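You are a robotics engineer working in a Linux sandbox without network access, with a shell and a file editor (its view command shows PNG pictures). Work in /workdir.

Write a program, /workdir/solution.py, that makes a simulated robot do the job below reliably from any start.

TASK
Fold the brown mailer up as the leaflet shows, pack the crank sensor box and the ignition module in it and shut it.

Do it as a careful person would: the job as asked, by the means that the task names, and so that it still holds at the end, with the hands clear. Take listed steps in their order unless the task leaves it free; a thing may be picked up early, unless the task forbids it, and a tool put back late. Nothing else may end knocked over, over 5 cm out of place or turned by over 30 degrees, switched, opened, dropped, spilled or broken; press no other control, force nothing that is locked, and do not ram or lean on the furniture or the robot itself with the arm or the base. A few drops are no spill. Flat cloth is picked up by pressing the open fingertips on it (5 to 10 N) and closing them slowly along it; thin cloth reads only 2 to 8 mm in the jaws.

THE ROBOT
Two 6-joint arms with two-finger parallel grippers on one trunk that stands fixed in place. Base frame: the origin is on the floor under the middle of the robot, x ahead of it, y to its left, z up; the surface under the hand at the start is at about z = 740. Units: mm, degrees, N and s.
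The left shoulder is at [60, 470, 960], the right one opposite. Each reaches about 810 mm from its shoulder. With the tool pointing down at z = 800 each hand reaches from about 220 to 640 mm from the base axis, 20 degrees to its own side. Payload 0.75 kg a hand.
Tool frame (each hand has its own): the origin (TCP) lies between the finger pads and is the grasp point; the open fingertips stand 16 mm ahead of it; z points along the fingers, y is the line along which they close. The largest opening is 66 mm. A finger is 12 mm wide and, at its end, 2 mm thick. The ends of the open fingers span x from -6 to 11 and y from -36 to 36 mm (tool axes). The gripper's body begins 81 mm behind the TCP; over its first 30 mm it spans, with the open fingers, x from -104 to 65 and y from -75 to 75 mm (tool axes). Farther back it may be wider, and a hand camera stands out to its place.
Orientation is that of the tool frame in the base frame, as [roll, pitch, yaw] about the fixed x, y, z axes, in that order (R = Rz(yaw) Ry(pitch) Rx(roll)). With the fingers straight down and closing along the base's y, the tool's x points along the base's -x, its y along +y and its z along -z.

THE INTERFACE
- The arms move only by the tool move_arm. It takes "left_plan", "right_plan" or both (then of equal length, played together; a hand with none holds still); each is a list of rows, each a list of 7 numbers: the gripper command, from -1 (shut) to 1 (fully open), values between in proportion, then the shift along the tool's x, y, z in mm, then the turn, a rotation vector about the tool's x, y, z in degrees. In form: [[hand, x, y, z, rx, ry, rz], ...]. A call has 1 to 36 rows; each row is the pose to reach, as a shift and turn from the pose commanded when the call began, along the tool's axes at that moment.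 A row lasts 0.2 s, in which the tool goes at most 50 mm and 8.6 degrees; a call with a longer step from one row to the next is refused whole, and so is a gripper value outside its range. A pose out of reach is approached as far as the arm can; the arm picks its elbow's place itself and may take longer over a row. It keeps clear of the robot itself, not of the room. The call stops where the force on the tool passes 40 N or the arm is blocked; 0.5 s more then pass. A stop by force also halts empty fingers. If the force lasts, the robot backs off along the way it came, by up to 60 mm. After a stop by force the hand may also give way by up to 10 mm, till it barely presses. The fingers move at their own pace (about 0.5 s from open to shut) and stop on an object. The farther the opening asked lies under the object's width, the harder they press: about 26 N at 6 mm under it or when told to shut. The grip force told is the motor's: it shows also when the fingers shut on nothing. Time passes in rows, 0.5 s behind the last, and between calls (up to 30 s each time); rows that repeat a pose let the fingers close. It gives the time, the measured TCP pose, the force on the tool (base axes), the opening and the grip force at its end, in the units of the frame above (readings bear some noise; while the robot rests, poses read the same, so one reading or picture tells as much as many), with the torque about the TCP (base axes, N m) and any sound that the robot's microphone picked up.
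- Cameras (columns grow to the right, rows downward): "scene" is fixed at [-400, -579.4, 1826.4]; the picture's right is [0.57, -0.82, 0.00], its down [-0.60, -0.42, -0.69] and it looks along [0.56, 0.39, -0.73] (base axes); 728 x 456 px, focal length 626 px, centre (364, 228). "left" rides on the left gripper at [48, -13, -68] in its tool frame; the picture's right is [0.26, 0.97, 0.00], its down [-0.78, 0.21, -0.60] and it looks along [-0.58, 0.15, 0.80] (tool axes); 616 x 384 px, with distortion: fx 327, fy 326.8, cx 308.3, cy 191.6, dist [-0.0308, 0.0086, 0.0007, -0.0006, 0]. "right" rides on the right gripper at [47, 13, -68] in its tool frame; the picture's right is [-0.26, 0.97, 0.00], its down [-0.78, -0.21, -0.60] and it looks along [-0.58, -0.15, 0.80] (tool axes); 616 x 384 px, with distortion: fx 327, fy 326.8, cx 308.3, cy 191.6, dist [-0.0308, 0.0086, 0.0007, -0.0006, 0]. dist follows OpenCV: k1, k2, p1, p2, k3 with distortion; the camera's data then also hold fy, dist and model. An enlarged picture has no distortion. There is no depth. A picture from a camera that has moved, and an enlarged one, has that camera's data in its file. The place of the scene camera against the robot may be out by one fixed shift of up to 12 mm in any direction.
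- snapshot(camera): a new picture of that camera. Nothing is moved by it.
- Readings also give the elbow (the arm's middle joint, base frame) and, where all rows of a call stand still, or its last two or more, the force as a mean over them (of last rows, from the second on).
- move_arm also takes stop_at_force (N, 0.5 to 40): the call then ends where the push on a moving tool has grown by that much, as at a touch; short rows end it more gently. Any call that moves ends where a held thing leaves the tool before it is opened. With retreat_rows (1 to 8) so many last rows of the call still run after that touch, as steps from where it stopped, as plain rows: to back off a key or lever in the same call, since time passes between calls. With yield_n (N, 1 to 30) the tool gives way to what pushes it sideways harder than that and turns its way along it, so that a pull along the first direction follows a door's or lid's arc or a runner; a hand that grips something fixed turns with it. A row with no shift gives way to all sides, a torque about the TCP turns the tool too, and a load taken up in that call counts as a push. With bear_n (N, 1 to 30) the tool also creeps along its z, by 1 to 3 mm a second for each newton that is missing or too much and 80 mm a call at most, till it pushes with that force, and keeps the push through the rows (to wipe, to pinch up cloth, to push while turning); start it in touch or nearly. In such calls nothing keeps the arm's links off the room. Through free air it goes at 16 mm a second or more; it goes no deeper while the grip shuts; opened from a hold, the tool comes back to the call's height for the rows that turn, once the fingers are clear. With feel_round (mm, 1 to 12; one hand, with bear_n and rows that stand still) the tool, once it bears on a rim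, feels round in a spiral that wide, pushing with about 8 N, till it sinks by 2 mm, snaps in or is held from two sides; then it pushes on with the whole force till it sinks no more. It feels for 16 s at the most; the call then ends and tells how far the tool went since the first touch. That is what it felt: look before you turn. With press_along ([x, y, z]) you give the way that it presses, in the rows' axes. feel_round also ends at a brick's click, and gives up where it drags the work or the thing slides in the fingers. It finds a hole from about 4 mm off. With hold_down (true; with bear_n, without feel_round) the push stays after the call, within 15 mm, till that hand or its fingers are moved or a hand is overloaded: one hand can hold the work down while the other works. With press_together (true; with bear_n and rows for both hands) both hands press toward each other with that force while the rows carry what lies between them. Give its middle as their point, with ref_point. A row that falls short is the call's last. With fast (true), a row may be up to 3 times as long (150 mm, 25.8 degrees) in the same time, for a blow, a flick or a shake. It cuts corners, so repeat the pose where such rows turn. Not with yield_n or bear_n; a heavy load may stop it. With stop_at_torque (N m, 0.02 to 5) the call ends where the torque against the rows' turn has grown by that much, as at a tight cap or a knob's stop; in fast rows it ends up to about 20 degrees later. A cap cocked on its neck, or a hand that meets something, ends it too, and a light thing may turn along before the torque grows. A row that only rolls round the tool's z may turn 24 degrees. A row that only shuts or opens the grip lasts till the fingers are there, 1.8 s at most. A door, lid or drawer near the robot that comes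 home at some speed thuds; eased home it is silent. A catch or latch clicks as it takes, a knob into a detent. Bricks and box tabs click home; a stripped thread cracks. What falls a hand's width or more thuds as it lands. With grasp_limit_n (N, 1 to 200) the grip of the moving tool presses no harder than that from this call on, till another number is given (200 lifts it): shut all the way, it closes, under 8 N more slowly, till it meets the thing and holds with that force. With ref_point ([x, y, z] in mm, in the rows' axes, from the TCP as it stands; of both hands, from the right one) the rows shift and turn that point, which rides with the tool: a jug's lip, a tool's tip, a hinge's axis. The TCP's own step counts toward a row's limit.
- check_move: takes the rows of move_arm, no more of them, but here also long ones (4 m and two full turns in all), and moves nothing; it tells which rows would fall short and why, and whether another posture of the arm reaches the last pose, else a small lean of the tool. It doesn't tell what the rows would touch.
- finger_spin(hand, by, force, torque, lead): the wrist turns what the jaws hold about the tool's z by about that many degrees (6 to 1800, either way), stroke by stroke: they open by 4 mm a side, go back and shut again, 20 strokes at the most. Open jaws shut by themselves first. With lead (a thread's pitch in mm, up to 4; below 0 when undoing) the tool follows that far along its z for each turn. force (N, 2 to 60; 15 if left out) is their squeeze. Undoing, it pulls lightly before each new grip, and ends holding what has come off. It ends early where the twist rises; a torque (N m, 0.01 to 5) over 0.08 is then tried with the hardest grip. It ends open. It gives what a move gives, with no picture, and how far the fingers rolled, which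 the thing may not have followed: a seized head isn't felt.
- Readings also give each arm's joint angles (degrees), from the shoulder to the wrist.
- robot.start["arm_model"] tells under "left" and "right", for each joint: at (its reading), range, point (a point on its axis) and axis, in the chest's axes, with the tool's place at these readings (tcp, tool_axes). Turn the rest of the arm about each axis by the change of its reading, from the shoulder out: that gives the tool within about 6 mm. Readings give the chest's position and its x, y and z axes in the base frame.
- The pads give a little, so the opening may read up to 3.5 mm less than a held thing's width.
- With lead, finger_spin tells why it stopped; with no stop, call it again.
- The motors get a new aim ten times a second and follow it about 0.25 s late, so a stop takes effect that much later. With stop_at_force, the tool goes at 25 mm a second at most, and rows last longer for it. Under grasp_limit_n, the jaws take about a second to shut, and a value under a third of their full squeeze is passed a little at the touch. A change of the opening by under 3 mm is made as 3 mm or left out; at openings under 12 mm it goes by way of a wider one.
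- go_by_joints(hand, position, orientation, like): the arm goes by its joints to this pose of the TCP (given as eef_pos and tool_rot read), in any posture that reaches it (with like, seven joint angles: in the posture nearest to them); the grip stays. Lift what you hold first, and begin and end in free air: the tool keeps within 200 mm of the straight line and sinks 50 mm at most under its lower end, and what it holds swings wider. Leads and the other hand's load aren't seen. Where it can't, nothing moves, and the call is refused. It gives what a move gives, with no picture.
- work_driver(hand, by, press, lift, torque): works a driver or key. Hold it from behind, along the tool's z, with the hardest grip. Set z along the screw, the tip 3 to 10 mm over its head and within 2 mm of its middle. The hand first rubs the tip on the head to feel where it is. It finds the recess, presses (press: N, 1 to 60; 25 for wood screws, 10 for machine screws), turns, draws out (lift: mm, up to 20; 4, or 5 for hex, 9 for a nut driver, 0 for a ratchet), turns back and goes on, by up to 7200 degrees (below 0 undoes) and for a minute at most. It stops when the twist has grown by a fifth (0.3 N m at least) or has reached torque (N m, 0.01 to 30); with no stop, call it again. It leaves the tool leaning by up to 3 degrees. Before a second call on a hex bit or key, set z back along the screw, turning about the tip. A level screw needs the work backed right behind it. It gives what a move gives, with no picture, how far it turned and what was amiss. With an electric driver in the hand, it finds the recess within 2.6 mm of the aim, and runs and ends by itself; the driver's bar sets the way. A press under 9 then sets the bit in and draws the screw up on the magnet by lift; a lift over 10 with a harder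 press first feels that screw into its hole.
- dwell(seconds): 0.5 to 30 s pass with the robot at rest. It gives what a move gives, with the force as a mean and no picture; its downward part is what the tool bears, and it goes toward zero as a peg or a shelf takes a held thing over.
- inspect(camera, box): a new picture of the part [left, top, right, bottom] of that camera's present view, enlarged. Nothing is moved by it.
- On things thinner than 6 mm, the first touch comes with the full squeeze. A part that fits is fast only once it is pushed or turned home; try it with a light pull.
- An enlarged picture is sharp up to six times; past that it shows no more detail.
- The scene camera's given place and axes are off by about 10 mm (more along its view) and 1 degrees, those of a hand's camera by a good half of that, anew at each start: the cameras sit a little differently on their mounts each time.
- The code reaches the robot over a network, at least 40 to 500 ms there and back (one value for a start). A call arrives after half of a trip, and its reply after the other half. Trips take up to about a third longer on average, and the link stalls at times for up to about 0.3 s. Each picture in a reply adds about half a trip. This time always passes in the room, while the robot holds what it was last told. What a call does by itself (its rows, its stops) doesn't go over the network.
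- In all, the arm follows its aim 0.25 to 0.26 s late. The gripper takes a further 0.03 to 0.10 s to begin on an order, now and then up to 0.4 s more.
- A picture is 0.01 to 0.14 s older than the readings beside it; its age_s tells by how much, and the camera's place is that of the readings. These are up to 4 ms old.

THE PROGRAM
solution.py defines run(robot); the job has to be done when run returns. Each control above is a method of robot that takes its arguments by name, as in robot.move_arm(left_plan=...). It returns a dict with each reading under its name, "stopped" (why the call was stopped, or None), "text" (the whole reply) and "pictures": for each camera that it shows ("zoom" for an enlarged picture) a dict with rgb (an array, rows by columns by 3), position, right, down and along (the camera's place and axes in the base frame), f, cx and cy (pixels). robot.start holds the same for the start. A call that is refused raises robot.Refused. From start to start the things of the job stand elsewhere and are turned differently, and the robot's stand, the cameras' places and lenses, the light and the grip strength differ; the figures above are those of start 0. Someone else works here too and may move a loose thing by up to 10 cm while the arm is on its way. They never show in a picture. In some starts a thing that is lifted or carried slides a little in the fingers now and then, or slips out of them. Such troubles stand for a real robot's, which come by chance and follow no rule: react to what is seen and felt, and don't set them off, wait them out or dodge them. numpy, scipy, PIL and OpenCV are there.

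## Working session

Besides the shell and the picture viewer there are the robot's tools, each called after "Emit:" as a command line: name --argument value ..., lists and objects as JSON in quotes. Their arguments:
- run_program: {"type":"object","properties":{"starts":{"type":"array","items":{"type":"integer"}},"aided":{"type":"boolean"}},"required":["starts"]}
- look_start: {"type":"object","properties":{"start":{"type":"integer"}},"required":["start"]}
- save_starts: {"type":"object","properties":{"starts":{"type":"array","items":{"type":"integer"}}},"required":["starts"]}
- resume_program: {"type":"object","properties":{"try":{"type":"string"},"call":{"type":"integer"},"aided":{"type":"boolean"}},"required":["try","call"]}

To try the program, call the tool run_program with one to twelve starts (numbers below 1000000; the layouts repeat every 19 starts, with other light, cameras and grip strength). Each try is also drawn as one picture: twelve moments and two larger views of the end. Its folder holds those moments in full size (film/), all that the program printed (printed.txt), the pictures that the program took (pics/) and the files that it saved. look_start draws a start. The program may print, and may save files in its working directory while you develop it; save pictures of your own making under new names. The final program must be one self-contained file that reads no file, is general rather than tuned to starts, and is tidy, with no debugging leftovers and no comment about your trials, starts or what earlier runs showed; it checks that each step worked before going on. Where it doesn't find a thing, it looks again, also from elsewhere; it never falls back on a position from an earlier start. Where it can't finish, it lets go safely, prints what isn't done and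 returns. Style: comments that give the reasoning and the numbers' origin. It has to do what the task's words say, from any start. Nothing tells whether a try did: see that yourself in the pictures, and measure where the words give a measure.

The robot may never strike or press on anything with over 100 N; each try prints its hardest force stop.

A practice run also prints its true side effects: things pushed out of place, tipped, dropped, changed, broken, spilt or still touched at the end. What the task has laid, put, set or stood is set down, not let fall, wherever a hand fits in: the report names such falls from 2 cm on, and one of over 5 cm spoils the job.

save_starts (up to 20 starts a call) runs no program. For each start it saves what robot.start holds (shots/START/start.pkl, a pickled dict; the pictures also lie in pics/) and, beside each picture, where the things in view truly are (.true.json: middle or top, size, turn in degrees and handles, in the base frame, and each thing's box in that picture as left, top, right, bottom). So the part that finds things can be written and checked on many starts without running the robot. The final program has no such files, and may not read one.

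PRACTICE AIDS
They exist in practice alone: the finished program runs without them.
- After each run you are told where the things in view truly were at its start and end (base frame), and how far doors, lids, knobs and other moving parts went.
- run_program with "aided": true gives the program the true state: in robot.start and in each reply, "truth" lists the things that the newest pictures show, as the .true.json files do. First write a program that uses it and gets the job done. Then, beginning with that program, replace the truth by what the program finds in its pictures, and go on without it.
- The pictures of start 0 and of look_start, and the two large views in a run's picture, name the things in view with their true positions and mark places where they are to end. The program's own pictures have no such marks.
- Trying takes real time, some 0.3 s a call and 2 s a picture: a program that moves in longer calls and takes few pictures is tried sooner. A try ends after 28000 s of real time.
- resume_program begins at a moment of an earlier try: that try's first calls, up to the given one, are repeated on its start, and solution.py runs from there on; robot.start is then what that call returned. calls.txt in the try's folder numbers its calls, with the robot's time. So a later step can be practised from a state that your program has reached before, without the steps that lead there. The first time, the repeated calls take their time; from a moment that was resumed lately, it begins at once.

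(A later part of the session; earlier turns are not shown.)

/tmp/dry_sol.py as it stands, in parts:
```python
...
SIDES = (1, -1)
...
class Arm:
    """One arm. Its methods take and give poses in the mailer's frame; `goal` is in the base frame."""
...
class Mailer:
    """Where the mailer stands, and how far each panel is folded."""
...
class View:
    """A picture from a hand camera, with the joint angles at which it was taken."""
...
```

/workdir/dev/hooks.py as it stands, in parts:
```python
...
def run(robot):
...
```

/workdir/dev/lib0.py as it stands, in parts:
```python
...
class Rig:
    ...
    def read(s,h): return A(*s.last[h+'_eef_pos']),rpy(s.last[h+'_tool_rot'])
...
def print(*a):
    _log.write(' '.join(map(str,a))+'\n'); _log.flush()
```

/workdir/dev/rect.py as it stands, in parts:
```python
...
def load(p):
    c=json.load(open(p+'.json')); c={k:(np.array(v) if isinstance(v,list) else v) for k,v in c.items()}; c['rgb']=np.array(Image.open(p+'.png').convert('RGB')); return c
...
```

```bash
cd /workdir; cat dev/hooks.py build.py dev/dry2.py; cat runs/052_start12/log.txt | tail -120; ls runs/052_start12
```

```text
# ======== development hooks (not in the final build)
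import pickle, os, time as _time
np.set_printoptions(precision=1, suppress=True, linewidth=200)
DEV = dict(n=0, truth=[], log=open("log.txt", "w"), views=[], tag="", resumed=False, t0=_time.process_time())
TRUE_NAMES = {"front": "front wall", "back": "back wall", "lid": "lid", "tuck": "tuck flap"}
for _s, _n in ((1, "left "), (-1, "right ")):
    for _k, _v in (("front ear", "front ear"), ("back ear", "back ear"), ("wing", "lid wing"), ("outer", "outer wall"), ("top", "wall top"), ("inner", "inner wall")):
        TRUE_NAMES[_k, _s] = _n + _v
SHORT = {k: "".join(w[0] for w in v.split()).upper() for k, v in TRUE_NAMES.items()}
def dev_note(*a):
    DEV["log"].write(" ".join(map(str, a)) + "\n"); DEV["log"].flush()
def dev_call(rig, control, arguments, reply):
    DEV["n"] += 1
    if "truth" in reply: DEV["truth"] = reply["truth"]
    if reply.get("stopped"): dev_note("   STOP", DEV["n"], reply["stopped"][:150])
    if reply.get("heard"): dev_note("   heard", DEV["n"], reply["heard"])
    extra = [k for k in reply if "reach" in k]
    if extra: dev_note("   short", DEV["n"], extra, [reply[k] for k in extra])
    if control != "snapshot":
        DEV.setdefault("moves", []).append((DEV["n"], DEV["tag"], control, {k: v for k, v in reply.items() if k not in ("text", "pictures")},
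            {s: (a.goal, a.true_pose(a.read_joints())) for s, a in rig.arms.items()}, rig.mailer.place.copy()))
def true_state(truth):
    T = {t["name"].replace("brown mailer ", ""): t for t in truth}
    P = {"front wall": (-54, 0), "back wall": (54, 0), "left outer wall": (0, 93.3), "right outer wall": (0, -93.3)}
    a = [P[k] for k in P if k in T]; b = [T[k]["pivot"][:2] for k in P if k in T]
    if "brown mailer" in T: a.append((0, 0)); b.append(T["brown mailer"]["centre"][:2])
    place = None
    if len(a) >= 2 and np.ptp(a, axis=0).max() > 90:
        a, b = np.array(a, float), np.array(b, float)
        yaw = np.degrees(np.angle((((b - b.mean(0)) @ [1, 1j]) * ((a - a.mean(0)) @ [1, 1j]).conj()).sum()))
        place = vec(*(b.mean(0) - rz(yaw)[:2, :2] @ a.mean(0)), yaw)
    return place, {k: T[v]["now"] for k, v in TRUE_NAMES.items() if v in T}, T
def dev_view(view):
    rig = view.arm.rig
    DEV["views"].append(dict(n=DEV["n"], tag=DEV["tag"], side=view.arm.side, q=view.q, gap=view.gap, mount=view.arm.mount, truth=DEV["truth"],
        lens={k: v for k, v in view.lens.items() if k != "rgb"}, errors={s: a.errors.copy() for s, a in rig.arms.items()},
        joints={s: a.read_joints() for s, a in rig.arms.items()}, gaps={s: a.gap for s, a in rig.arms.items()},
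        gauge=getattr(rig, 'gauge', None), place=rig.mailer.place.copy(), angles=dict(rig.mailer.angles)))
    dev_save()
def dev_save():
    pickle.dump(DEV["views"], open("views.pkl", "wb"))
def dev_flat(view, camera, seen, misses):
    DEV.setdefault("flat", []).append(int((np.abs(misses) < 1).sum()))
def dev_calibrated(rig, worst):
    place = np.mean([p for p in (true_state(v["truth"])[0] for v in DEV["views"][-8:]) if p is not None], 0)
    rig.gauge = (place, rig.mailer.place.copy())
    dev_note("CAL", round(worst, 1), DEV.get("flat"), rig.mailer.place, "true", place, "L", rig.left.errors, "R", rig.right.errors)
def gauged(rig, place):
    if place is None: return None
    a, b = rig.gauge
    return vec(*(b[:2] + rz(b[2] - a[2])[:2, :2] @ (place[:2] - a[:2])), place[2] + b[2] - a[2])
def angle_text(angles, old=None):
    return " ".join(f"{SHORT[k]}={v:.0f}" for k, v in angles.items() if k in SHORT and (abs(v) > 2.5 if old is None else abs(v - old[k]) > 1.5))
def dev_survey(view, loose):
    mailer = view.arm.rig.mailer
    place, angles, T = true_state(DEV["truth"])
    place = gauged(view.arm.rig, place)
    DEV["views"][-1].update(kind="survey", loose=loose)
    tilt = T.get("brown mailer", {}).get("tilt")
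    dev_note(f"  [{DEV['n']}]", "moved", None if place is None else place - mailer.place, f"tilt {tilt}" if tilt else "", angle_text(angles, mailer.angles))
    if place is not None: mailer.place = place
    mailer.angles.update(angles)
def find_item(view, item, centre, reach, base):
    DEV["views"][-1].update(kind="item", item=item.name, centre=centre, reach=reach, base=base)
    t = true_state(DEV["truth"])[2].get(item.name)
    dev_note(f"  [{DEV['n']}]", item.name, t and (t["centre"], t["yaw"], t["tilt"]))
    return t and gauged(view.arm.rig, vec(*t["centre"][:2], t["yaw"]))
def dev_step(rig, task, tries):
    DEV["tag"] = task
    dev_note(f"{task}{' AGAIN' if tries else ''} (call {DEV['n']}, t={rig.reply['time']:.0f})")
    state = ({s: {k: (v.__name__ if callable(v) else [tuple(p) for p in v] if k == "trail" else tuple(v) if isinstance(v, Pose) else v) for k, v in a.__dict__.items() if k != "rig"} for s, a in rig.arms.items()},
             dict(rig.mailer.__dict__), {k: v for k, v in rig.__dict__.items() if k not in ("robot", "reply", "mailer", "arms", "left", "right")}, DEV["stage"])
    DEV.setdefault("states", {})[DEV["n"]] = pickle.dumps(state)
    pickle.dump(DEV["states"], open("states.pkl", "wb"))
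def dev_skip(rig, stage):
    DEV["stage"] = stage.__name__
    if RESUME and not DEV["resumed"]:
        arms, mailer, rest, name = pickle.loads(pickle.load(open(f"/workdir/runs/{RESUME[0]}/states.pkl", "rb"))[RESUME[1]])
        if name != stage.__name__: return True
        DEV["resumed"] = True; DEV["n"] = RESUME[1]
        rig.mailer.__dict__.update(mailer); rig.__dict__.update(rest)
        for s, a in rig.arms.items():
            d = arms[s]; d["goal"], d["command"], d["trail"] = Pose(*d["goal"]), Pose(*d["command"]), [Pose(*p) for p in d["trail"]]
            d["hold"] = d["hold"] and globals()[d["hold"]]
            a.__dict__.update(d)
    if STOP_AT == stage.__name__ or DEV.get("stopped"):
        DEV["stopped"] = True
        return True
    return False
def dev_end(rig):
    dev_save(); pickle.dump([(n, t, c, r, {s: tuple(map(tuple, v)) for s, v in g.items()}, p) for n, t, c, r, g, p in DEV.get("moves", [])], open("moves.pkl", "wb"))
    dev_note("END calls", DEV["n"], "t", rig.reply["time"], "cpu", round(_time.process_time() - DEV["t0"]), angle_text(rig.mailer.angles))
_run = run
def run(robot):
    if RESUME:
        import pickle as _p
        st = dict(robot.start); s0 = _p.load(open("/workdir/shots/0/start.pkl", "rb"))
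        last = _p.load(open(f"/workdir/runs/{RESUME[0]}/moves.pkl", "rb"))
        last = [m for m in last if m[0] <= RESUME[1]][-1][3]
        st = {**last, **st, "pictures": s0["pictures"]}
        class R:
            start = st; Refused = robot.Refused
            def __getattr__(s, k): return getattr(robot, k)
        robot_ = R()
    else: robot_ = robot
    try: _run(robot_)
    except Exception:
        import traceback; dev_note(traceback.format_exc()); dev_save(); raise
import sys,glob,re
src=''.join(open(f).read() for f in sorted(glob.glob('/workdir/src/*.py')))
args=dict(a.split('=') if '=' in a else (a,1) for a in sys.argv[1:])
if 'final' in args:
    src=''.join(l for l in src.splitlines(True) if '#DEV' not in l); assert 'dev_' not in src
else:
    r=args.get('resume'); r=r and (r.split(':')[0],int(r.split(':')[1]))
    src+=f"\nRESUME={r!r}\nSTOP_AT={args.get('stop')!r}\nTRUTH={args.get('truth','')!r}\n"+open('/workdir/dev/hooks.py').read()
    if 'extra' in args: src+=open('/workdir/dev/'+args['extra']+'.py').read()
open(args.get('out','/workdir/solution.py'),'w').write(src)
"""dry run of the new program: perfect servo, nominal fold results; checks reach, clearances, jump paths"""
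import sys,pickle,os,json,subprocess
subprocess.run(['python3','/workdir/build.py','out=/tmp/dry_sol.py'])
os.makedirs('/tmp/dry',exist_ok=True); os.chdir('/tmp/dry')
exec(open('/tmp/dry_sol.py').read())
from scipy.spatial import ConvexHull,cKDTree
from scipy.ndimage import distance_transform_edt as edt
def hull(P,step):
    P=np.array(P,float); H=ConvexHull(P); o=[]
    for s in H.simplices:
        a,b,c=P[s]; n=int(max(norm(b-a),norm(c-a),norm(c-b))/step)+1
        o+=[a+(b-a)*i/n+(c-a)*j/n for i in range(n+1) for j in range(n+1-i)]
    o=np.array(o); return o[np.unique(np.round(o/step*1.5),axis=0,return_index=True)[1]]
SEC=[(16,-1.6,8.3,0.3,1.6),(-10,-10,15,2.5,12),(-34,-19,21,4.6,23),(-52,-27,30,6,26),(-81,-17,23,5,24)]
sec=lambda s:[(x,y,s[0]) for x in s[1:3] for y in s[3:]]
FT=hull(sec(SEC[0])+sec(SEC[1]),5); FB=np.vstack([hull(sec(a)+sec(b),9) for a,b in zip(SEC[1:],SEC[2:])])
box=lambda xs,ys,zs:[(x,y,z) for x in xs for y in ys for z in zs]
BODY={'rail':hull(box((-18,22),(-75,75),(-81,-106)),12),'wrist':hull(box((-28,28),(-28,28),(-106,-230)),16),
 'block':hull([(x,y,z) for x,z in[(-95,-104),(-106,-131),(-63,-147),(-55,-118),(-20,-106),(-20,-130)] for y in(-22,22)],12),
 'cam':hull([(x,y,z) for x,z in[(58,-62),(68,-80),(45,-72),(22,-100),(40,-100)] for y in(-24,24)],10)}
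def parts(side,q,w):
    p,R,pl,_=chain(side,q); o=dict(BODY)
    o['tip']=np.vstack([(FT+vec(0,w/2,0))*vec(1,s,1) for s in SIDES]); o['fin']=np.vstack([(FB+vec(0,w/2,0))*vec(1,s,1) for s in SIDES])
    o={k:v@R.T+p for k,v in o.items()}
    ax=pl[3]-pl[2]; u=np.cross(ax,UP); u/=norm(u); v=np.cross(ax,u)/norm(ax)
    o['arm']=np.array([pl[2]+ax*t+30*d for t in np.linspace(0,1,15) for d in(u,-u,v,-v)])
    return o
SD={}
for n,P in PANELS.items():
    m=np.zeros((1200,1200),np.uint8); cv2.fillPoly(m,[np.int32(np.round((P.corners+(200,300))*2))],1); SD[n]=((edt(1-m)-edt(m))/2).astype(np.float32)
def dist(P,n,T):
    R,t=T[n]; L=(P-t)@R; ij=np.clip(np.round((L[:,:2]+(200,300))*2).astype(int),0,1199); a=SD[n][ij[:,1],ij[:,0]]; b=np.abs(L[:,2])-1.5
    return (np.hypot(np.maximum(a,0),np.maximum(b,0))+np.minimum(np.maximum(a,b),0)).min()
NOM={'lift the wing':{('wing',-1):19},'crease the front wall':{'front':24},'raise the back wall':{'back':48},'fold the back wall':{'back':88},'fold the front wall':{'front':88},'flatten the wing':{('wing',-1):0},'fold the tuck flap':{'tuck':64},'shut the lid':{'lid':91,'tuck':88}}
for s,n in((1,'left'),(-1,'right')):
    NOM.update({f'fold the {n} front ear':{('front ear',s):87,'front':80},f'fold the {n} back ear':{('back ear',s):87,'back':80},f'curl the {n} side':{('outer',s):6,('top',s):10,('inner',s):8},f'raise the {n} side':{('outer',s):52,('top',s):18,('inner',s):15},f'roll in the {n} side':{('outer',s):90,('top',s):85,('inner',s):95},f'fold the {n} wing':{('wing',s):87}})
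for w in('front','back'): NOM[f'set the {w} wall upright']={w:88}
WARN={}; LOW=[]; WORK=[]
class Fake:
    class Refused(Exception): pass
    def __init__(s,start,fast=False):
        s.start=pickle.load(open(f'/workdir/shots/{start}/start.pkl','rb')); s.t=0; s.fast=fast; s.id=start
        s.N={1:'left',-1:'right'}; s.q={k:np.delete(vec(*s.start[h+'_joint angles']),2) for k,h in s.N.items()}
        s.c={k:s.q[k]-SAG*joint_torques(k,s.q[k],ZERO)[0] for k in SIDES}; s.w={k:66. for k in SIDES}; T=[]
        for c in('scene','left','right'): T+=json.load(open(f'/workdir/shots/{start}/pics/000_{c}.true.json'))['things']
        s.place,_,s.T=true_state(T); s.place0=s.place.copy(); s.angles=dict.fromkeys(PANELS,0.); s.held={k:False for k in SIDES}
        s.items={i.name:vec(*s.T[i.name]['centre'][:2],s.T[i.name]['yaw']) if i.name in s.T else vec(380,330*i.side,0) for i in ITEMS}
    def rep(s):
        r=dict(stopped=None,text='',time=s.t,pictures={})
        for k,h in s.N.items():
            p,R=chain(k,s.q[k])[:2]; r.update({h+'_eef_pos':list(p),h+'_tool_rot':list(Rotation.from_matrix(R).as_euler('xyz',degrees=True)),h+'_joint angles':list(np.insert(s.q[k],2,0)),h+'_ft_force':[0,0,0],h+'_gripper_width':s.w[k],h+'_gripper_force':0})
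        return r
    def warn(s,k,v):
        key=(DEV['tag'],k); WARN[key]=min(WARN.get(key,(1e9,)),(round(float(v)),s.id,DEV['n']))
    def check(s,moving,jump=False):
        W={k:parts(k,s.q[k],s.w[k]) for k in SIDES}
        for k in moving:
            h=s.N[k][0]+('J' if jump else '')
            dz=max(0,740-W[k]['tip'][:,2].min())
            for n,P in W[k].items():
                P[:,2]+=dz
                if P[:,2].min()<(760 if jump else 744) and (n!='tip' or jump): s.warn(f'{h} {n}/table',P[:,2].min()-740)
                d=np.maximum(P[:,0]-185,P[:,2]-833).min()
                if d<10: s.warn(f'{h} {n}/stand',d)
                Q=P[(np.abs(P[:,1]-s.place0[1])<260)&(P[:,2]<1060)]
                if len(Q):
                    d=(max(590,s.place0[0]+315)+0.3*(Q[:,2]-740)-Q[:,0]).min()
                    if d<15: s.warn(f'{h} {n}/leaflet',d)
                if not DEV['tag'].startswith(('park','pack')): LOW.append((DEV['tag'],P[P[:,2]<768,:2]))
            if jump or s.holder==k:
                T=placings(s.place,s.angles)
                for n,P in W[k].items():
                    for m in PANELS:
                        if (n=='tip' or n=='fin') and not jump: continue
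                        d=dist(P,m,T)
                        if d<(20 if jump else 3): s.warn(f'{h} {n}/{m}',d)
        tb=cKDTree(np.vstack(list(W[1].values()))); d,n=min((tb.query(P,distance_upper_bound=60)[0].min(),n) for n,P in W[-1].items())
        if d<25: s.warn(f'HANDS{"J" if jump else ""} r.{n}',d)
    holder=None
    def put(s,k,c):
        s.c[k]=c; t=c+SAG*joint_torques(k,c,ZERO)[0]; s.q[k]=np.clip(s.q[k],t-FRICTION,t+FRICTION)
    def move_arm(s,left_plan=None,right_plan=None,**kw):
        P={k:w for k,w in((1,left_plan),(-1,right_plan)) if w}; c0={k:chain(k,s.c[k])[:2] for k in P}; N=len(next(iter(P.values()))); assert N<=36
        for k in P:
            r=np.vstack([np.zeros(7),P[k]]); assert norm(np.diff(r[:,1:4],axis=0),axis=1).max()<=50
        for i in range(N):
            for k in P:
                r=np.array(P[k][i]); c=solve_joints(k,c0[k][0]+c0[k][1]@r[1:4],c0[k][1]@from_rotvec(r[4:]),s.c[k])
                if c is None: s.warn(f'{k} REACH',0); continue
                if np.abs(c-s.c[k]).max()>25: s.warn(f'{k} joint jump',-np.abs(c-s.c[k]).max())
                m=min((c-LOWEST).min(),(HIGHEST-c).min())
                if m<6: s.warn(f'{k} joint limit',m)
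                s.put(k,c); s.w[k]=(r[0]+1)*33
                if DEV['tag'].startswith(('park','pack')):
                    tp,tR=chain(k,s.q[k])[:2]; tp=tp+tR@TIP
                    if s.w[k]<48: s.w[k]=48; s.items[[i.name for i in ITEMS if i.side==k][0]]=vec(tp[0],tp[1],atan(tR[1,1],tR[0,1])+90)
                elif DEV['tag']: WORK.append((k,DEV['tag'],s.q[k].copy()))
            if i%(4 if s.fast else 2)==0 or i==N-1: s.check(P)
        s.t+=0.2*N+0.8; return s.rep()
    def go_by_joints(s,hand,position,orientation,like=None):
        k=1 if hand=='left' else -1; c=solve_joints(k,vec(*position),Rotation.from_euler('xyz',orientation,degrees=True).as_matrix(),np.delete(np.array(like),2)); c0=s.c[k]
        n=int(np.abs(c-c0).max()/(12 if s.fast else 5))+2; a,b=chain(k,c0)[0],chain(k,c)[0]
        for f in np.linspace(0,1,n)[1:]:
            s.put(k,c0+f*(c-c0)); s.check([k],True)
            z=chain(k,s.c[k])[0][2]
            if z<min(a[2],b[2])-40: s.warn(f'{k} jump sinks',z-min(a[2],b[2]))
        s.t+=2; return s.rep()
    def dwell(s,seconds): s.t+=seconds; return s.rep()
    def snapshot(s,camera): return dict(pictures={camera:None})
class View:
    def __init__(s,arm,pic): s.arm=arm
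def sight_blank(view,*a): return F.place.copy(),1
def adjust(rig,s,t): return 1
def dev_calibrated(rig,w): pass
def dev_save(): pass
def dev_end(rig): pass
def dev_survey(view,loose):
    if loose: F.angles.update(NOM[DEV['tag']])
    m=view.arm.rig.mailer; m.place=F.place.copy(); m.angles.update(F.angles)
def survey(arm,loose=()):
    if loose: F.angles.update(NOM[DEV['tag']])
    arm.jump(lookout(arm)); arm.grip(OPEN,hold=1); dev_survey(arm.look(),loose)
def find_item(view,item,*a): return F.items[item.name].copy()
def dev_step(rig,task,tries): DEV['tag']=task
def dev_call(rig,c,a,r): DEV['n']+=1
_slide=slide_mailer
def slide_mailer(rig,place):
    old=F.place; j=Arm.jump
    def jj(a,p):
        if norm(p.tip-lookout(a).tip)<1: F.place=place.copy()
        j(a,p)
    Arm.jump=jj; _slide(rig,place); Arm.jump=j; F.place=place.copy()
_bear=bear_down
def bear_down(arm,*a):
    F.holder=arm.side; _bear(arm,*a); F.holder=None
def dev_note(*a):
    if a[0] in('BLOCKED','FAILED'): print(F.id,DEV['tag'],*a)
SOFTNESS=SOFTNESS*0
if __name__=='__main__':
    args=dict(a.split('=') for a in sys.argv[1:] if '=' in a); STOP_AT=args.get('stop')
    for st in [int(a) for a in sys.argv[1:] if '=' not in a] or [12]:
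        F=Fake(st,'fast' in args); DEV.update(n=0,tag='',stopped=False); _run(F); print(st,'calls',DEV['n'],'t',round(F.t))
    tags={}
    for (tag,k),v in WARN.items(): tags.setdefault(tag,[]).append(f"{k} {v[0]}@{v[1]}:{v[2]}")
    for t,v in tags.items(): print(t.upper(),'|',' | '.join(v).replace("'",""))
    pickle.dump((LOW,WORK),open('/tmp/dry/low.pkl','wb'))
CAL 2.2 [237, 193, 201, 130, 142, 162, 154, 122, 198, 180, 194, 136, 161, 162, 154, 129] [351.1 -57.9   3.2] true [349.  -58.    3.1] L [ 0.1  0.1 -0.3  0.  -0.7  1.9  2.7  1.1 -2.1  0.1  0.4 -0.2] R [ 0.8  0.3 -0.2 -2.  -1.1 -1.5  6.9  0.1 -9.7 -0.2 -0.6 -0.1]
park ignition module (call 47, t=62)
  [50] ignition module ([399.0, 300.0, 748.0], -128.0, 0)
  [53] ignition module ([399.0, 300.0, 748.0], -128.0, 0)
  [69] ignition module ([532.0, 363.0, 748.0], -165.0, 0)
park crank sensor box (call 70, t=89)
  [73] crank sensor box ([336.0, -364.0, 749.0], 153.0, 0)
  [76] crank sensor box ([336.0, -364.0, 749.0], 153.0, 0)
  [93] crank sensor box ([534.0, -363.0, 749.0], 165.0, 0)
  [97] moved [ 0.   5.7 -0.6]  
slide (call 97, t=120)
  [109] moved [ 0.9 43.1 -2. ]  
slide (call 109, t=137)
  [123] moved [-3.   5.5 -0.6]  
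lift the wing (call 123, t=155)
  [132] moved [ 0.   0.  -0.1]  
  [145] moved [1.  1.5 0.1]  RLW=21
crease the front wall (call 145, t=188)
  [155] moved [ 0.2 -0.5  0.2]  
  [170] moved [-2.   0.1 -1.1]  FW=25
raise the back wall (call 170, t=231)
  [177] moved [-0.   0.1  0.1]  
  [189] moved [-2.1 -0.7 -0.9]  BW=56
  [195] moved [ 0.3 -0.   0.2]  
slide (call 195, t=275)
  [207] moved [61.7  2.1  0.9]  
fold the back wall (call 207, t=292)
  [215] moved [0. 0. 0.]  BW=52
  [230] moved [-0.1 -0.   0.3]  BW=89 LBE=-19 RBE=-19
fold the front wall (call 230, t=336)
  [246] moved [ 0.2  0.3 -0.1]  FW=88 LFE=-12 RFE=-12
flatten the wing (call 246, t=370)
  [257] moved [0. 0. 0.]  RLW=0
fold the right front ear (call 257, t=393)
  [271] moved [0.9 0.3 0.3]  FW=85 RFE=92
fold the right back ear (call 271, t=424)
  [286] moved [-1.   0.2 -0.6]  RBE=90
fold the left front ear (call 286, t=457)
  [297] moved [ 1.  -0.1 -0. ]  
  [310] moved [1. 0. 0.]  LFE=92
fold the left back ear (call 310, t=503)
  [322] moved [-1. -0.  0.]  LFE=89 LBE=90
curl the right side (call 322, t=532)
  [332] moved [0.1 0.6 0.2]  
  [344] moved [-0.1  0.8 -0.2]  
curl the right side AGAIN (call 344, t=568)
  [356] moved [0. 0. 0.]  
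curl the right side AGAIN (call 356, t=589)
  [365] moved [0. 0. 0.]  
FAILED could not curl the right side
END calls 365 t 606.3 cpu 6 FW=86 BW=88 LFE=89 LBE=90 RFE=92 RBE=90
calls.txt
film
film.png
log.txt
moves.pkl
pics
printed.txt
solution.py
states.pkl
views.pkl
```

```bash
cd /workdir; ls runs/052_start12/pics | tr '\n' ' '; cat mont.py; ls runs | tail -5; ls runs/052_start12/film; python3 - <<'E'
import pickle
V=pickle.load(open('runs/052_start12/views.pkl','rb'))
for i,v in enumerate(V): print(i,v['n'],v['tag'],v['side'],v.get('kind'),len(v['truth']))
print([t for t in V[-1]['truth']][:4])
print([t['name'] for t in V[-1]['truth']])
E
```

```text
000_left.json 000_left.png 000_right.json 000_right.png 000_scene.json 000_scene.png 005_left.json 005_left.png 007_left.json 007_left.png 010_left.json 010_left.png 012_left.json 012_left.png 015_left.json 015_left.png 017_left.json 017_left.png 019_left.json 019_left.png 022_left.json 022_left.png 034_right.json 034_right.png 036_right.json 036_right.png 039_right.json 039_right.png 041_right.json 041_right.png 044_right.json 044_right.png 046_right.json 046_right.png 048_right.json 048_right.png 051_right.json 051_right.png 061_left.json 061_left.png 064_left.json 064_left.png 084_left.json 084_left.png 089_right.json 089_right.png 092_right.json 092_right.png 113_right.json 113_right.png 117_left.json 117_left.png 132_left.json 132_left.png 148_left.json 148_left.png 158_right.json 158_right.png 173_right.json 173_right.png 184_right.json 184_right.png 202_right.json 202_right.png 209_right.json 209_right.png 223_right.json 223_right.png 230_left.json 230_left.png 243_left.json 243_left.png 251_right.json 251_right.png 268_right.json 268_right.png 286_right.json 286_right.png 298_right.json 298_right.png 313_right.json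 313_right.png 330_right.json 330_right.png 341_left.json 341_left.png 355_left.json 355_left.png 368_left.json 368_left.png 379_right.json 379_right.png 392_right.json 392_right.png 404_right.json 404_right.png 414_right.json 414_right.png import sys
from PIL import Image, ImageDraw
def mont(files,out,cols=2,scale=1.0,label=True):
    ims=[Image.open(f).convert('RGB') for f in files]
    w=int(max(i.width for i in ims)*scale); h=int(max(i.height for i in ims)*scale)
    rows=(len(ims)+cols-1)//cols
    W=Image.new('RGB',(w*cols,h*rows))
    for j,im in enumerate(ims):
        im=im.resize((int(im.width*scale),int(im.height*scale)),Image.LANCZOS)
        if label:
            d=ImageDraw.Draw(im); t=files[j].split('/')[-1][:-4]; d.rectangle([0,0,6*len(t)+4,12],fill='black'); d.text((2,0),t,fill='yellow')
        W.paste(im,(w*(j%cols),h*(j//cols)))
    W.save(out)
if __name__=='__main__':
    mont(sys.argv[3:],'/tmp/m.png',int(sys.argv[1]),float(sys.argv[2]))
048_start12
049_start12
050_start12
051_start12
052_start12
00_0s.png
01_22s.png
02_59s.png
03_80s.png
04_102s.png
05_145s.png
06_181s.png
07_258s.png
08_328s.png
09_409s.png
10_565s.png
11_607s.png
0 4  1 None 16
1 6  1 None 16
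2 8  1 None 16
3 10  1 None 16
4 12  1 None 16
5 14  1 None 16
6 16  1 None 16
7 18  1 None 16
8 28  -1 None 16
9 30  -1 None 16
10 32  -1 None 16
11 34  -1 None 16
12 36  -1 None 16
13 38  -1 None 16
14 40  -1 None 16
15 42  -1 None 16
16 50 park ignition module 1 item 15
17 53 park ignition module 1 item 16
18 69 park ignition module 1 item 15
19 73 park crank sensor box -1 item 14
20 76 park crank sensor box -1 item 16
21 93 park crank sensor box -1 item 14
22 97 park crank sensor box 1 survey 16
23 109 slide 1 survey 16
24 123 slide 1 survey 16
25 132 lift the wing -1 survey 16
26 145 lift the wing -1 survey 16
27 155 crease the front wall -1 survey 16
28 170 crease the front wall -1 survey 16
29 177 raise the back wall -1 survey 16
30 189 raise the back wall -1 survey 16
31 195 raise the back wall 1 survey 16
32 207 slide 1 survey 16
33 215 fold the back wall -1 survey 16
34 230 fold the back wall -1 survey 16
35 246 fold the front wall -1 survey 16
36 257 flatten the wing -1 survey 16
37 271 fold the right front ear -1 survey 16
38 286 fold the right back ear -1 survey 16
39 297 fold the left front ear 1 survey 16
40 310 fold the left front ear 1 survey 16
41 322 fold the left back ear 1 survey 16
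42 332 curl the right side -1 survey 16
43 344 curl the right side -1 survey 16
44 356 curl the right side -1 survey 16
45 365 curl the right side -1 survey 16
[{'name': 'brown mailer', 'centre': [407.0, 1.0, 741.0], 'size': [186.0, 108.0, 3.0], 'yaw': -90.0, 'tilt': 0, 'foot_top_z': [740.0, 743.0]}, {'name': 'crank sensor box', 'centre': [534.0, -363.0, 749.0], 'size': [90.0, 48.0, 18.0], 'yaw': 165.0, 'tilt': 0, 'foot_top_z': [740.0, 758.0]}, {'name': 'brown mailer inside', 'top': [411.0, 1.0, 743.0], 'size': [142.0, 81.0], 'yaw': -90.0}, {'name': 'ignition module', 'centre': [532.0, 363.0, 748.0], 'size': [80.0, 48.0, 17.0], 'yaw': -165.0, 'tilt': 0, 'foot_top_z': [740.0, 757.0]}]
['brown mailer', 'crank sensor box', 'brown mailer inside', 'ignition module', 'brown mailer left front ear', 'brown mailer front wall', 'brown mailer left back ear', 'brown mailer back wall', 'brown mailer left outer wall', 'brown mailer left wall top', 'brown mailer lid', 'brown mailer right lid wing', 'brown mailer right front ear', 'brown mailer left lid wing', 'brown mailer right back ear', 'brown mailer left inner wall']
```

```bash
cd /workdir; P=runs/052_start12/pics; python3 mont.py 3 1 $P/158_right.png $P/173_right.png $P/202_right.png $P/223_right.png $P/268_right.png $P/286_right.png $P/330_right.png $P/368_left.png $P/392_right.png
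```

```text
(no output)
```

View /tmp/m.png

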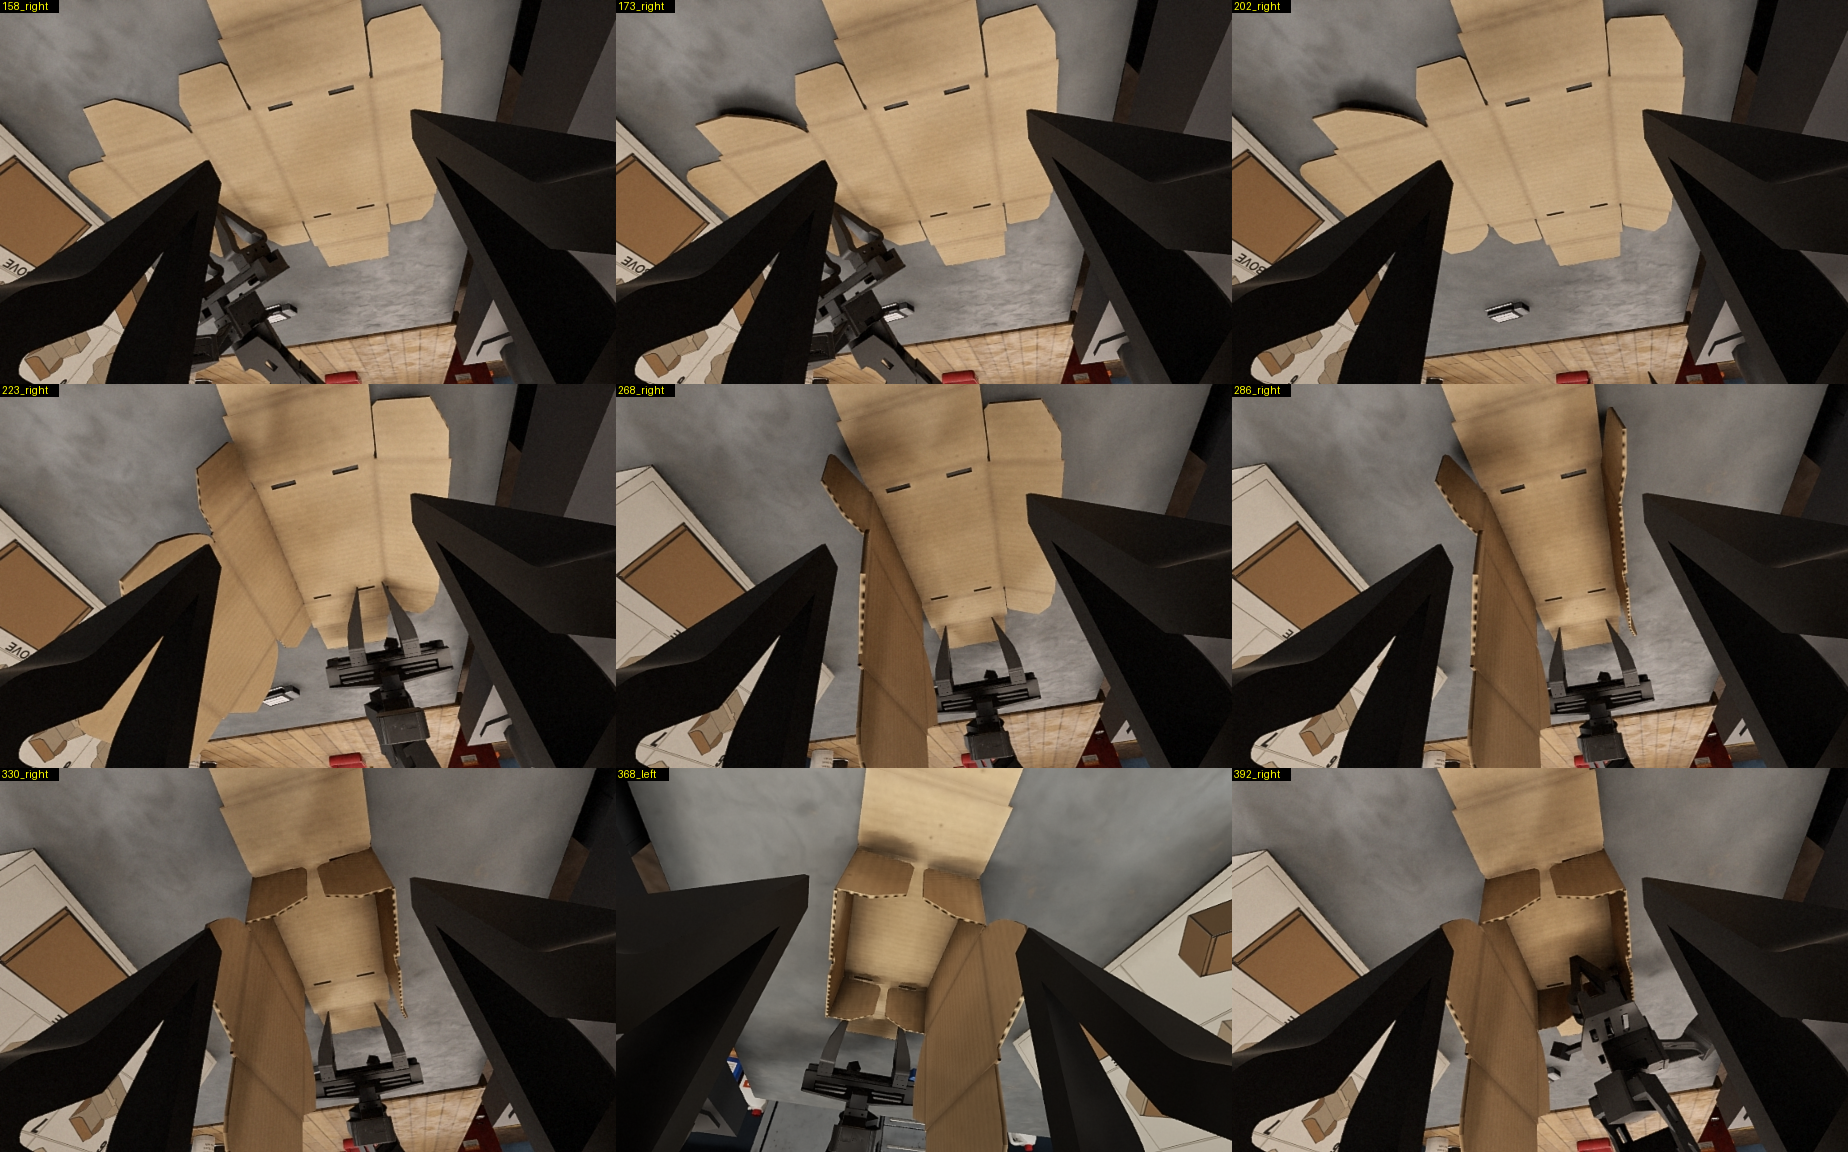

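```bash
cd /workdir; P=runs/052_start12/pics; python3 - <<'E'
from PIL import Image
P='runs/052_start12/pics/'
W=Image.new('RGB',(1600,900))
W.paste(Image.open(P+'368_left.png').crop((180,0,447,300)).resize((800,900),Image.BICUBIC),(0,0))
W.paste(Image.open(P+'286_right.png').crop((180,0,447,300)).resize((800,900),Image.BICUBIC),(800,0))
W.save('/tmp/m.png')
E
```

```text
(no output)
```

View /tmp/m.png

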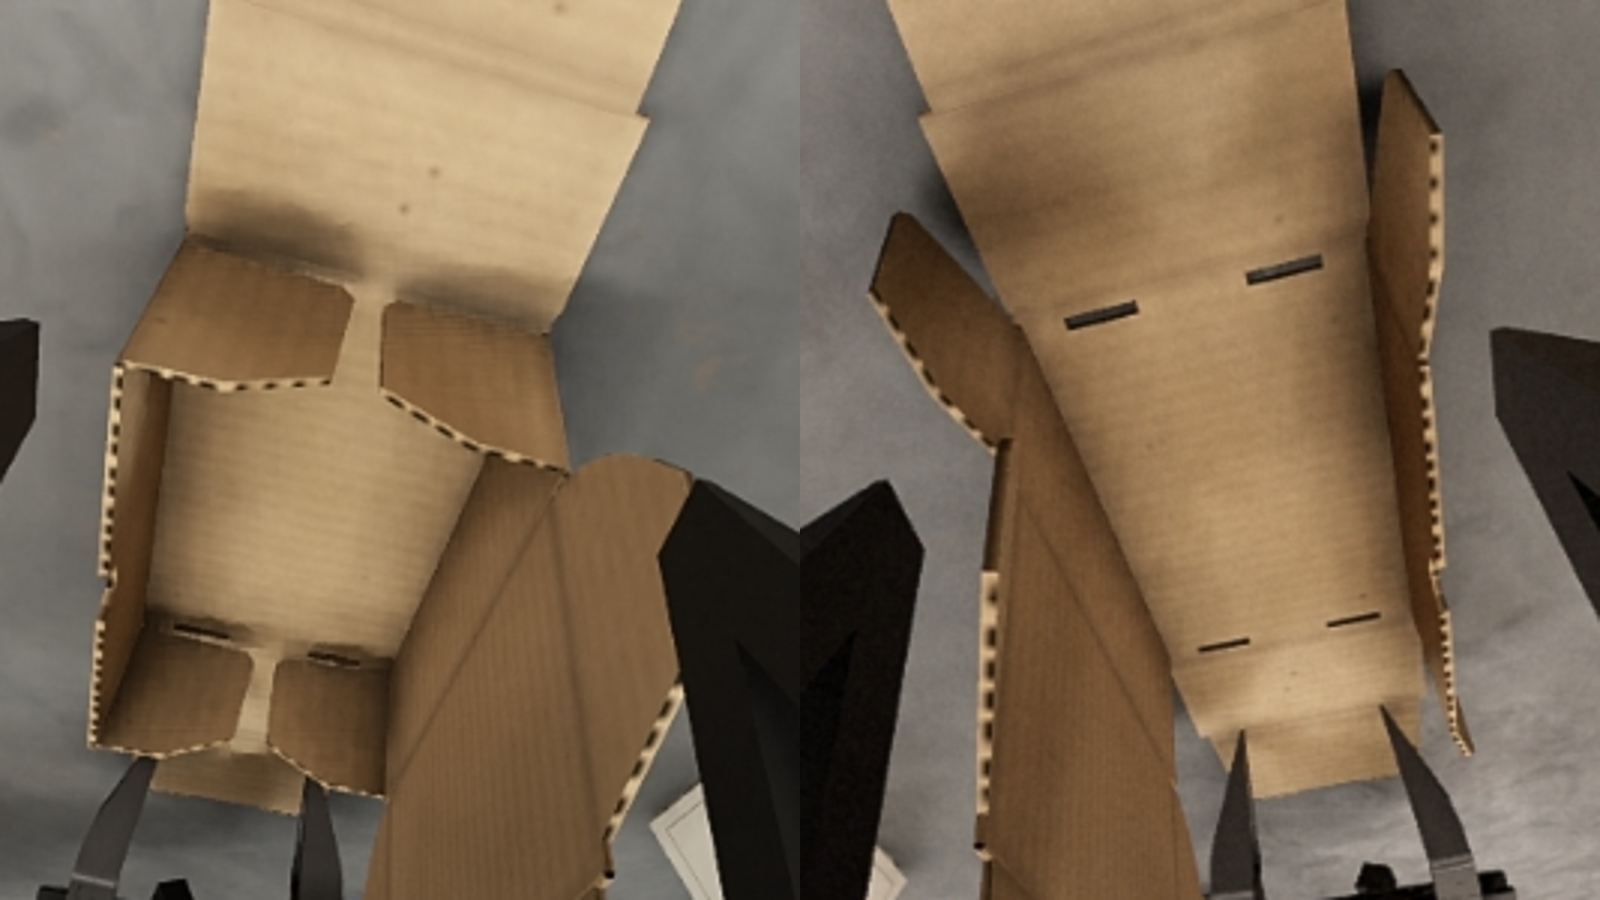

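```bash
cd /workdir
cat > dev/load.py <<'E'
"""load the dev build and the views of a run"""
import sys,os,glob,pickle,subprocess,types
subprocess.run(['python3','/workdir/build.py','out=/tmp/dev_sol.py'])
os.makedirs('/tmp/dry',exist_ok=True); os.chdir('/tmp/dry')
exec(open('/tmp/dev_sol.py').read())
from PIL import Image
def dev_view(v): pass
def load_views(run):
    d=glob.glob(f'/workdir/runs/{run}*')[0]
    V=pickle.load(open(d+'/views.pkl','rb')); F=[f for f in sorted(glob.glob(d+'/pics/*.png'),key=lambda f:int(os.path.basename(f).split('_')[0])) if '/000_' not in f and 'zoom' not in f and 'scene' not in f]
    F=F[-len(V):]; out=[]
    for v,f in zip(V,F):
        def make(v=v,f=f):
            rig=types.SimpleNamespace(mailer=Mailer(),gauge=v['gauge'],arms={}); rig.mailer.place=v['place'].copy(); rig.mailer.angles=dict(v['angles'])
            for s in SIDES:
                a=Arm.__new__(Arm); a.rig=rig; a.side=s; a.errors=v['errors'][s]; a.name='left' if s>0 else 'right'; a.mount=v['mount']
                a.read_joints=(lambda tool=None,s=s: v['q'] if tool else v['joints'][s]); rig.arms[s]=a
            rig.reply={a.name+'_gripper_width':v['gaps'][s] for s,a in rig.arms.items()}
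            return View(rig.arms[v['side']],dict(v['lens'],rgb=np.array(Image.open(f).convert('RGB'))))
        out.append(dict(v,file=f,make=make))
    return out
E
cat > /tmp/t1.py <<'E'
exec(open('/workdir/dev/load.py').read())
import json
for st in range(0,20):
    d=f'/workdir/shots/{st}'
    if not os.path.exists(d): continue
    S=pickle.load(open(d+'/start.pkl','rb')); o=[]
    for c in('left','right'):
        rgb=cv2.GaussianBlur(S['pictures'][c]['rgb'].astype(np.float32),(0,0),1.5); L=rgb.mean(2); t=(rgb[...,0]-rgb[...,2])/(L+20)
        m=L>70; h,e=np.histogram(t[m],np.arange(-.3,.8,.02)); h=np.convolve(h,[1,2,1],'same')
        pk=[round(e[i]+.01,2) for i in range(1,len(h)-1) if h[i]>h[i-1] and h[i]>=h[i+1] and h[i]>0.08*h.max()]
        o.append((pk,round(float(np.percentile(L[300:,:60],50))),round(float(np.percentile(L[200:,560:],90)))))
    print(st,str(o).replace('np.float64',''))
E
python3 /tmp/t1.py
```

```text
0 [([(0.03), (0.25)], 24, 142), ([(0.13), (0.41)], 25, 24)]
1 [([(0.03), (0.11), (0.37)], 4, 102), ([(0.03), (0.11), (0.35)], 22, 15)]
2 [([(0.09), (0.15), (0.41)], 10, 109), ([(0.07)], 31, 212)]
3 [([(0.09), (0.25), (0.33)], 15, 171), ([(0.09), (0.35)], 74, 168)]
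4 [([(0.05)], 12, 145), ([(0.15), (0.45)], 19, 28)]
5 [([(0.13), (0.41)], 6, 152), ([(0.13), (0.41)], 24, 54)]
6 [([(0.17), (0.47)], 12, 166), ([(0.07), (0.37)], 15, 22)]
7 [([(0.13), (0.43)], 6, 126), ([(0.15), (0.43)], 22, 27)]
8 [([(0.13), (0.35), (0.55)], 10, 186), ([(0.15), (0.43)], 17, 23)]
9 [([(0.05), (0.35)], 8, 146), ([(0.13), (0.41)], 25, 24)]
10 [([(0.07), (0.39), (0.57)], 12, 131), ([(0.07), (0.39)], 14, 25)]
11 [([(0.13), (0.37)], 33, 178), ([(0.09), (0.29), (0.35)], 94, 240)]
12 [([(0.03), (0.13), (0.33)], 6, 129), ([(0.09), (0.15), (0.35)], 23, 102)]
13 [([(0.19), (0.25), (0.47)], 6, 138), ([(0.07), (0.33)], 24, 24)]
14 [([(0.23), (0.49)], 9, 138), ([(0.17), (0.43)], 17, 26)]
15 [([(0.07), (0.33)], 28, 164), ([(0.01), (0.23)], 25, 150)]
16 [([(0.19), (0.47)], 4, 121), ([(0.09), (0.29)], 22, 37)]
17 [([(0.03), (0.11), (0.33)], 4, 105), ([(0.07), (0.13), (0.37)], 82, 132)]
18 [([(0.07), (0.33)], 13, 141), ([(0.11), (0.41), (0.63)], 19, 32)]
```

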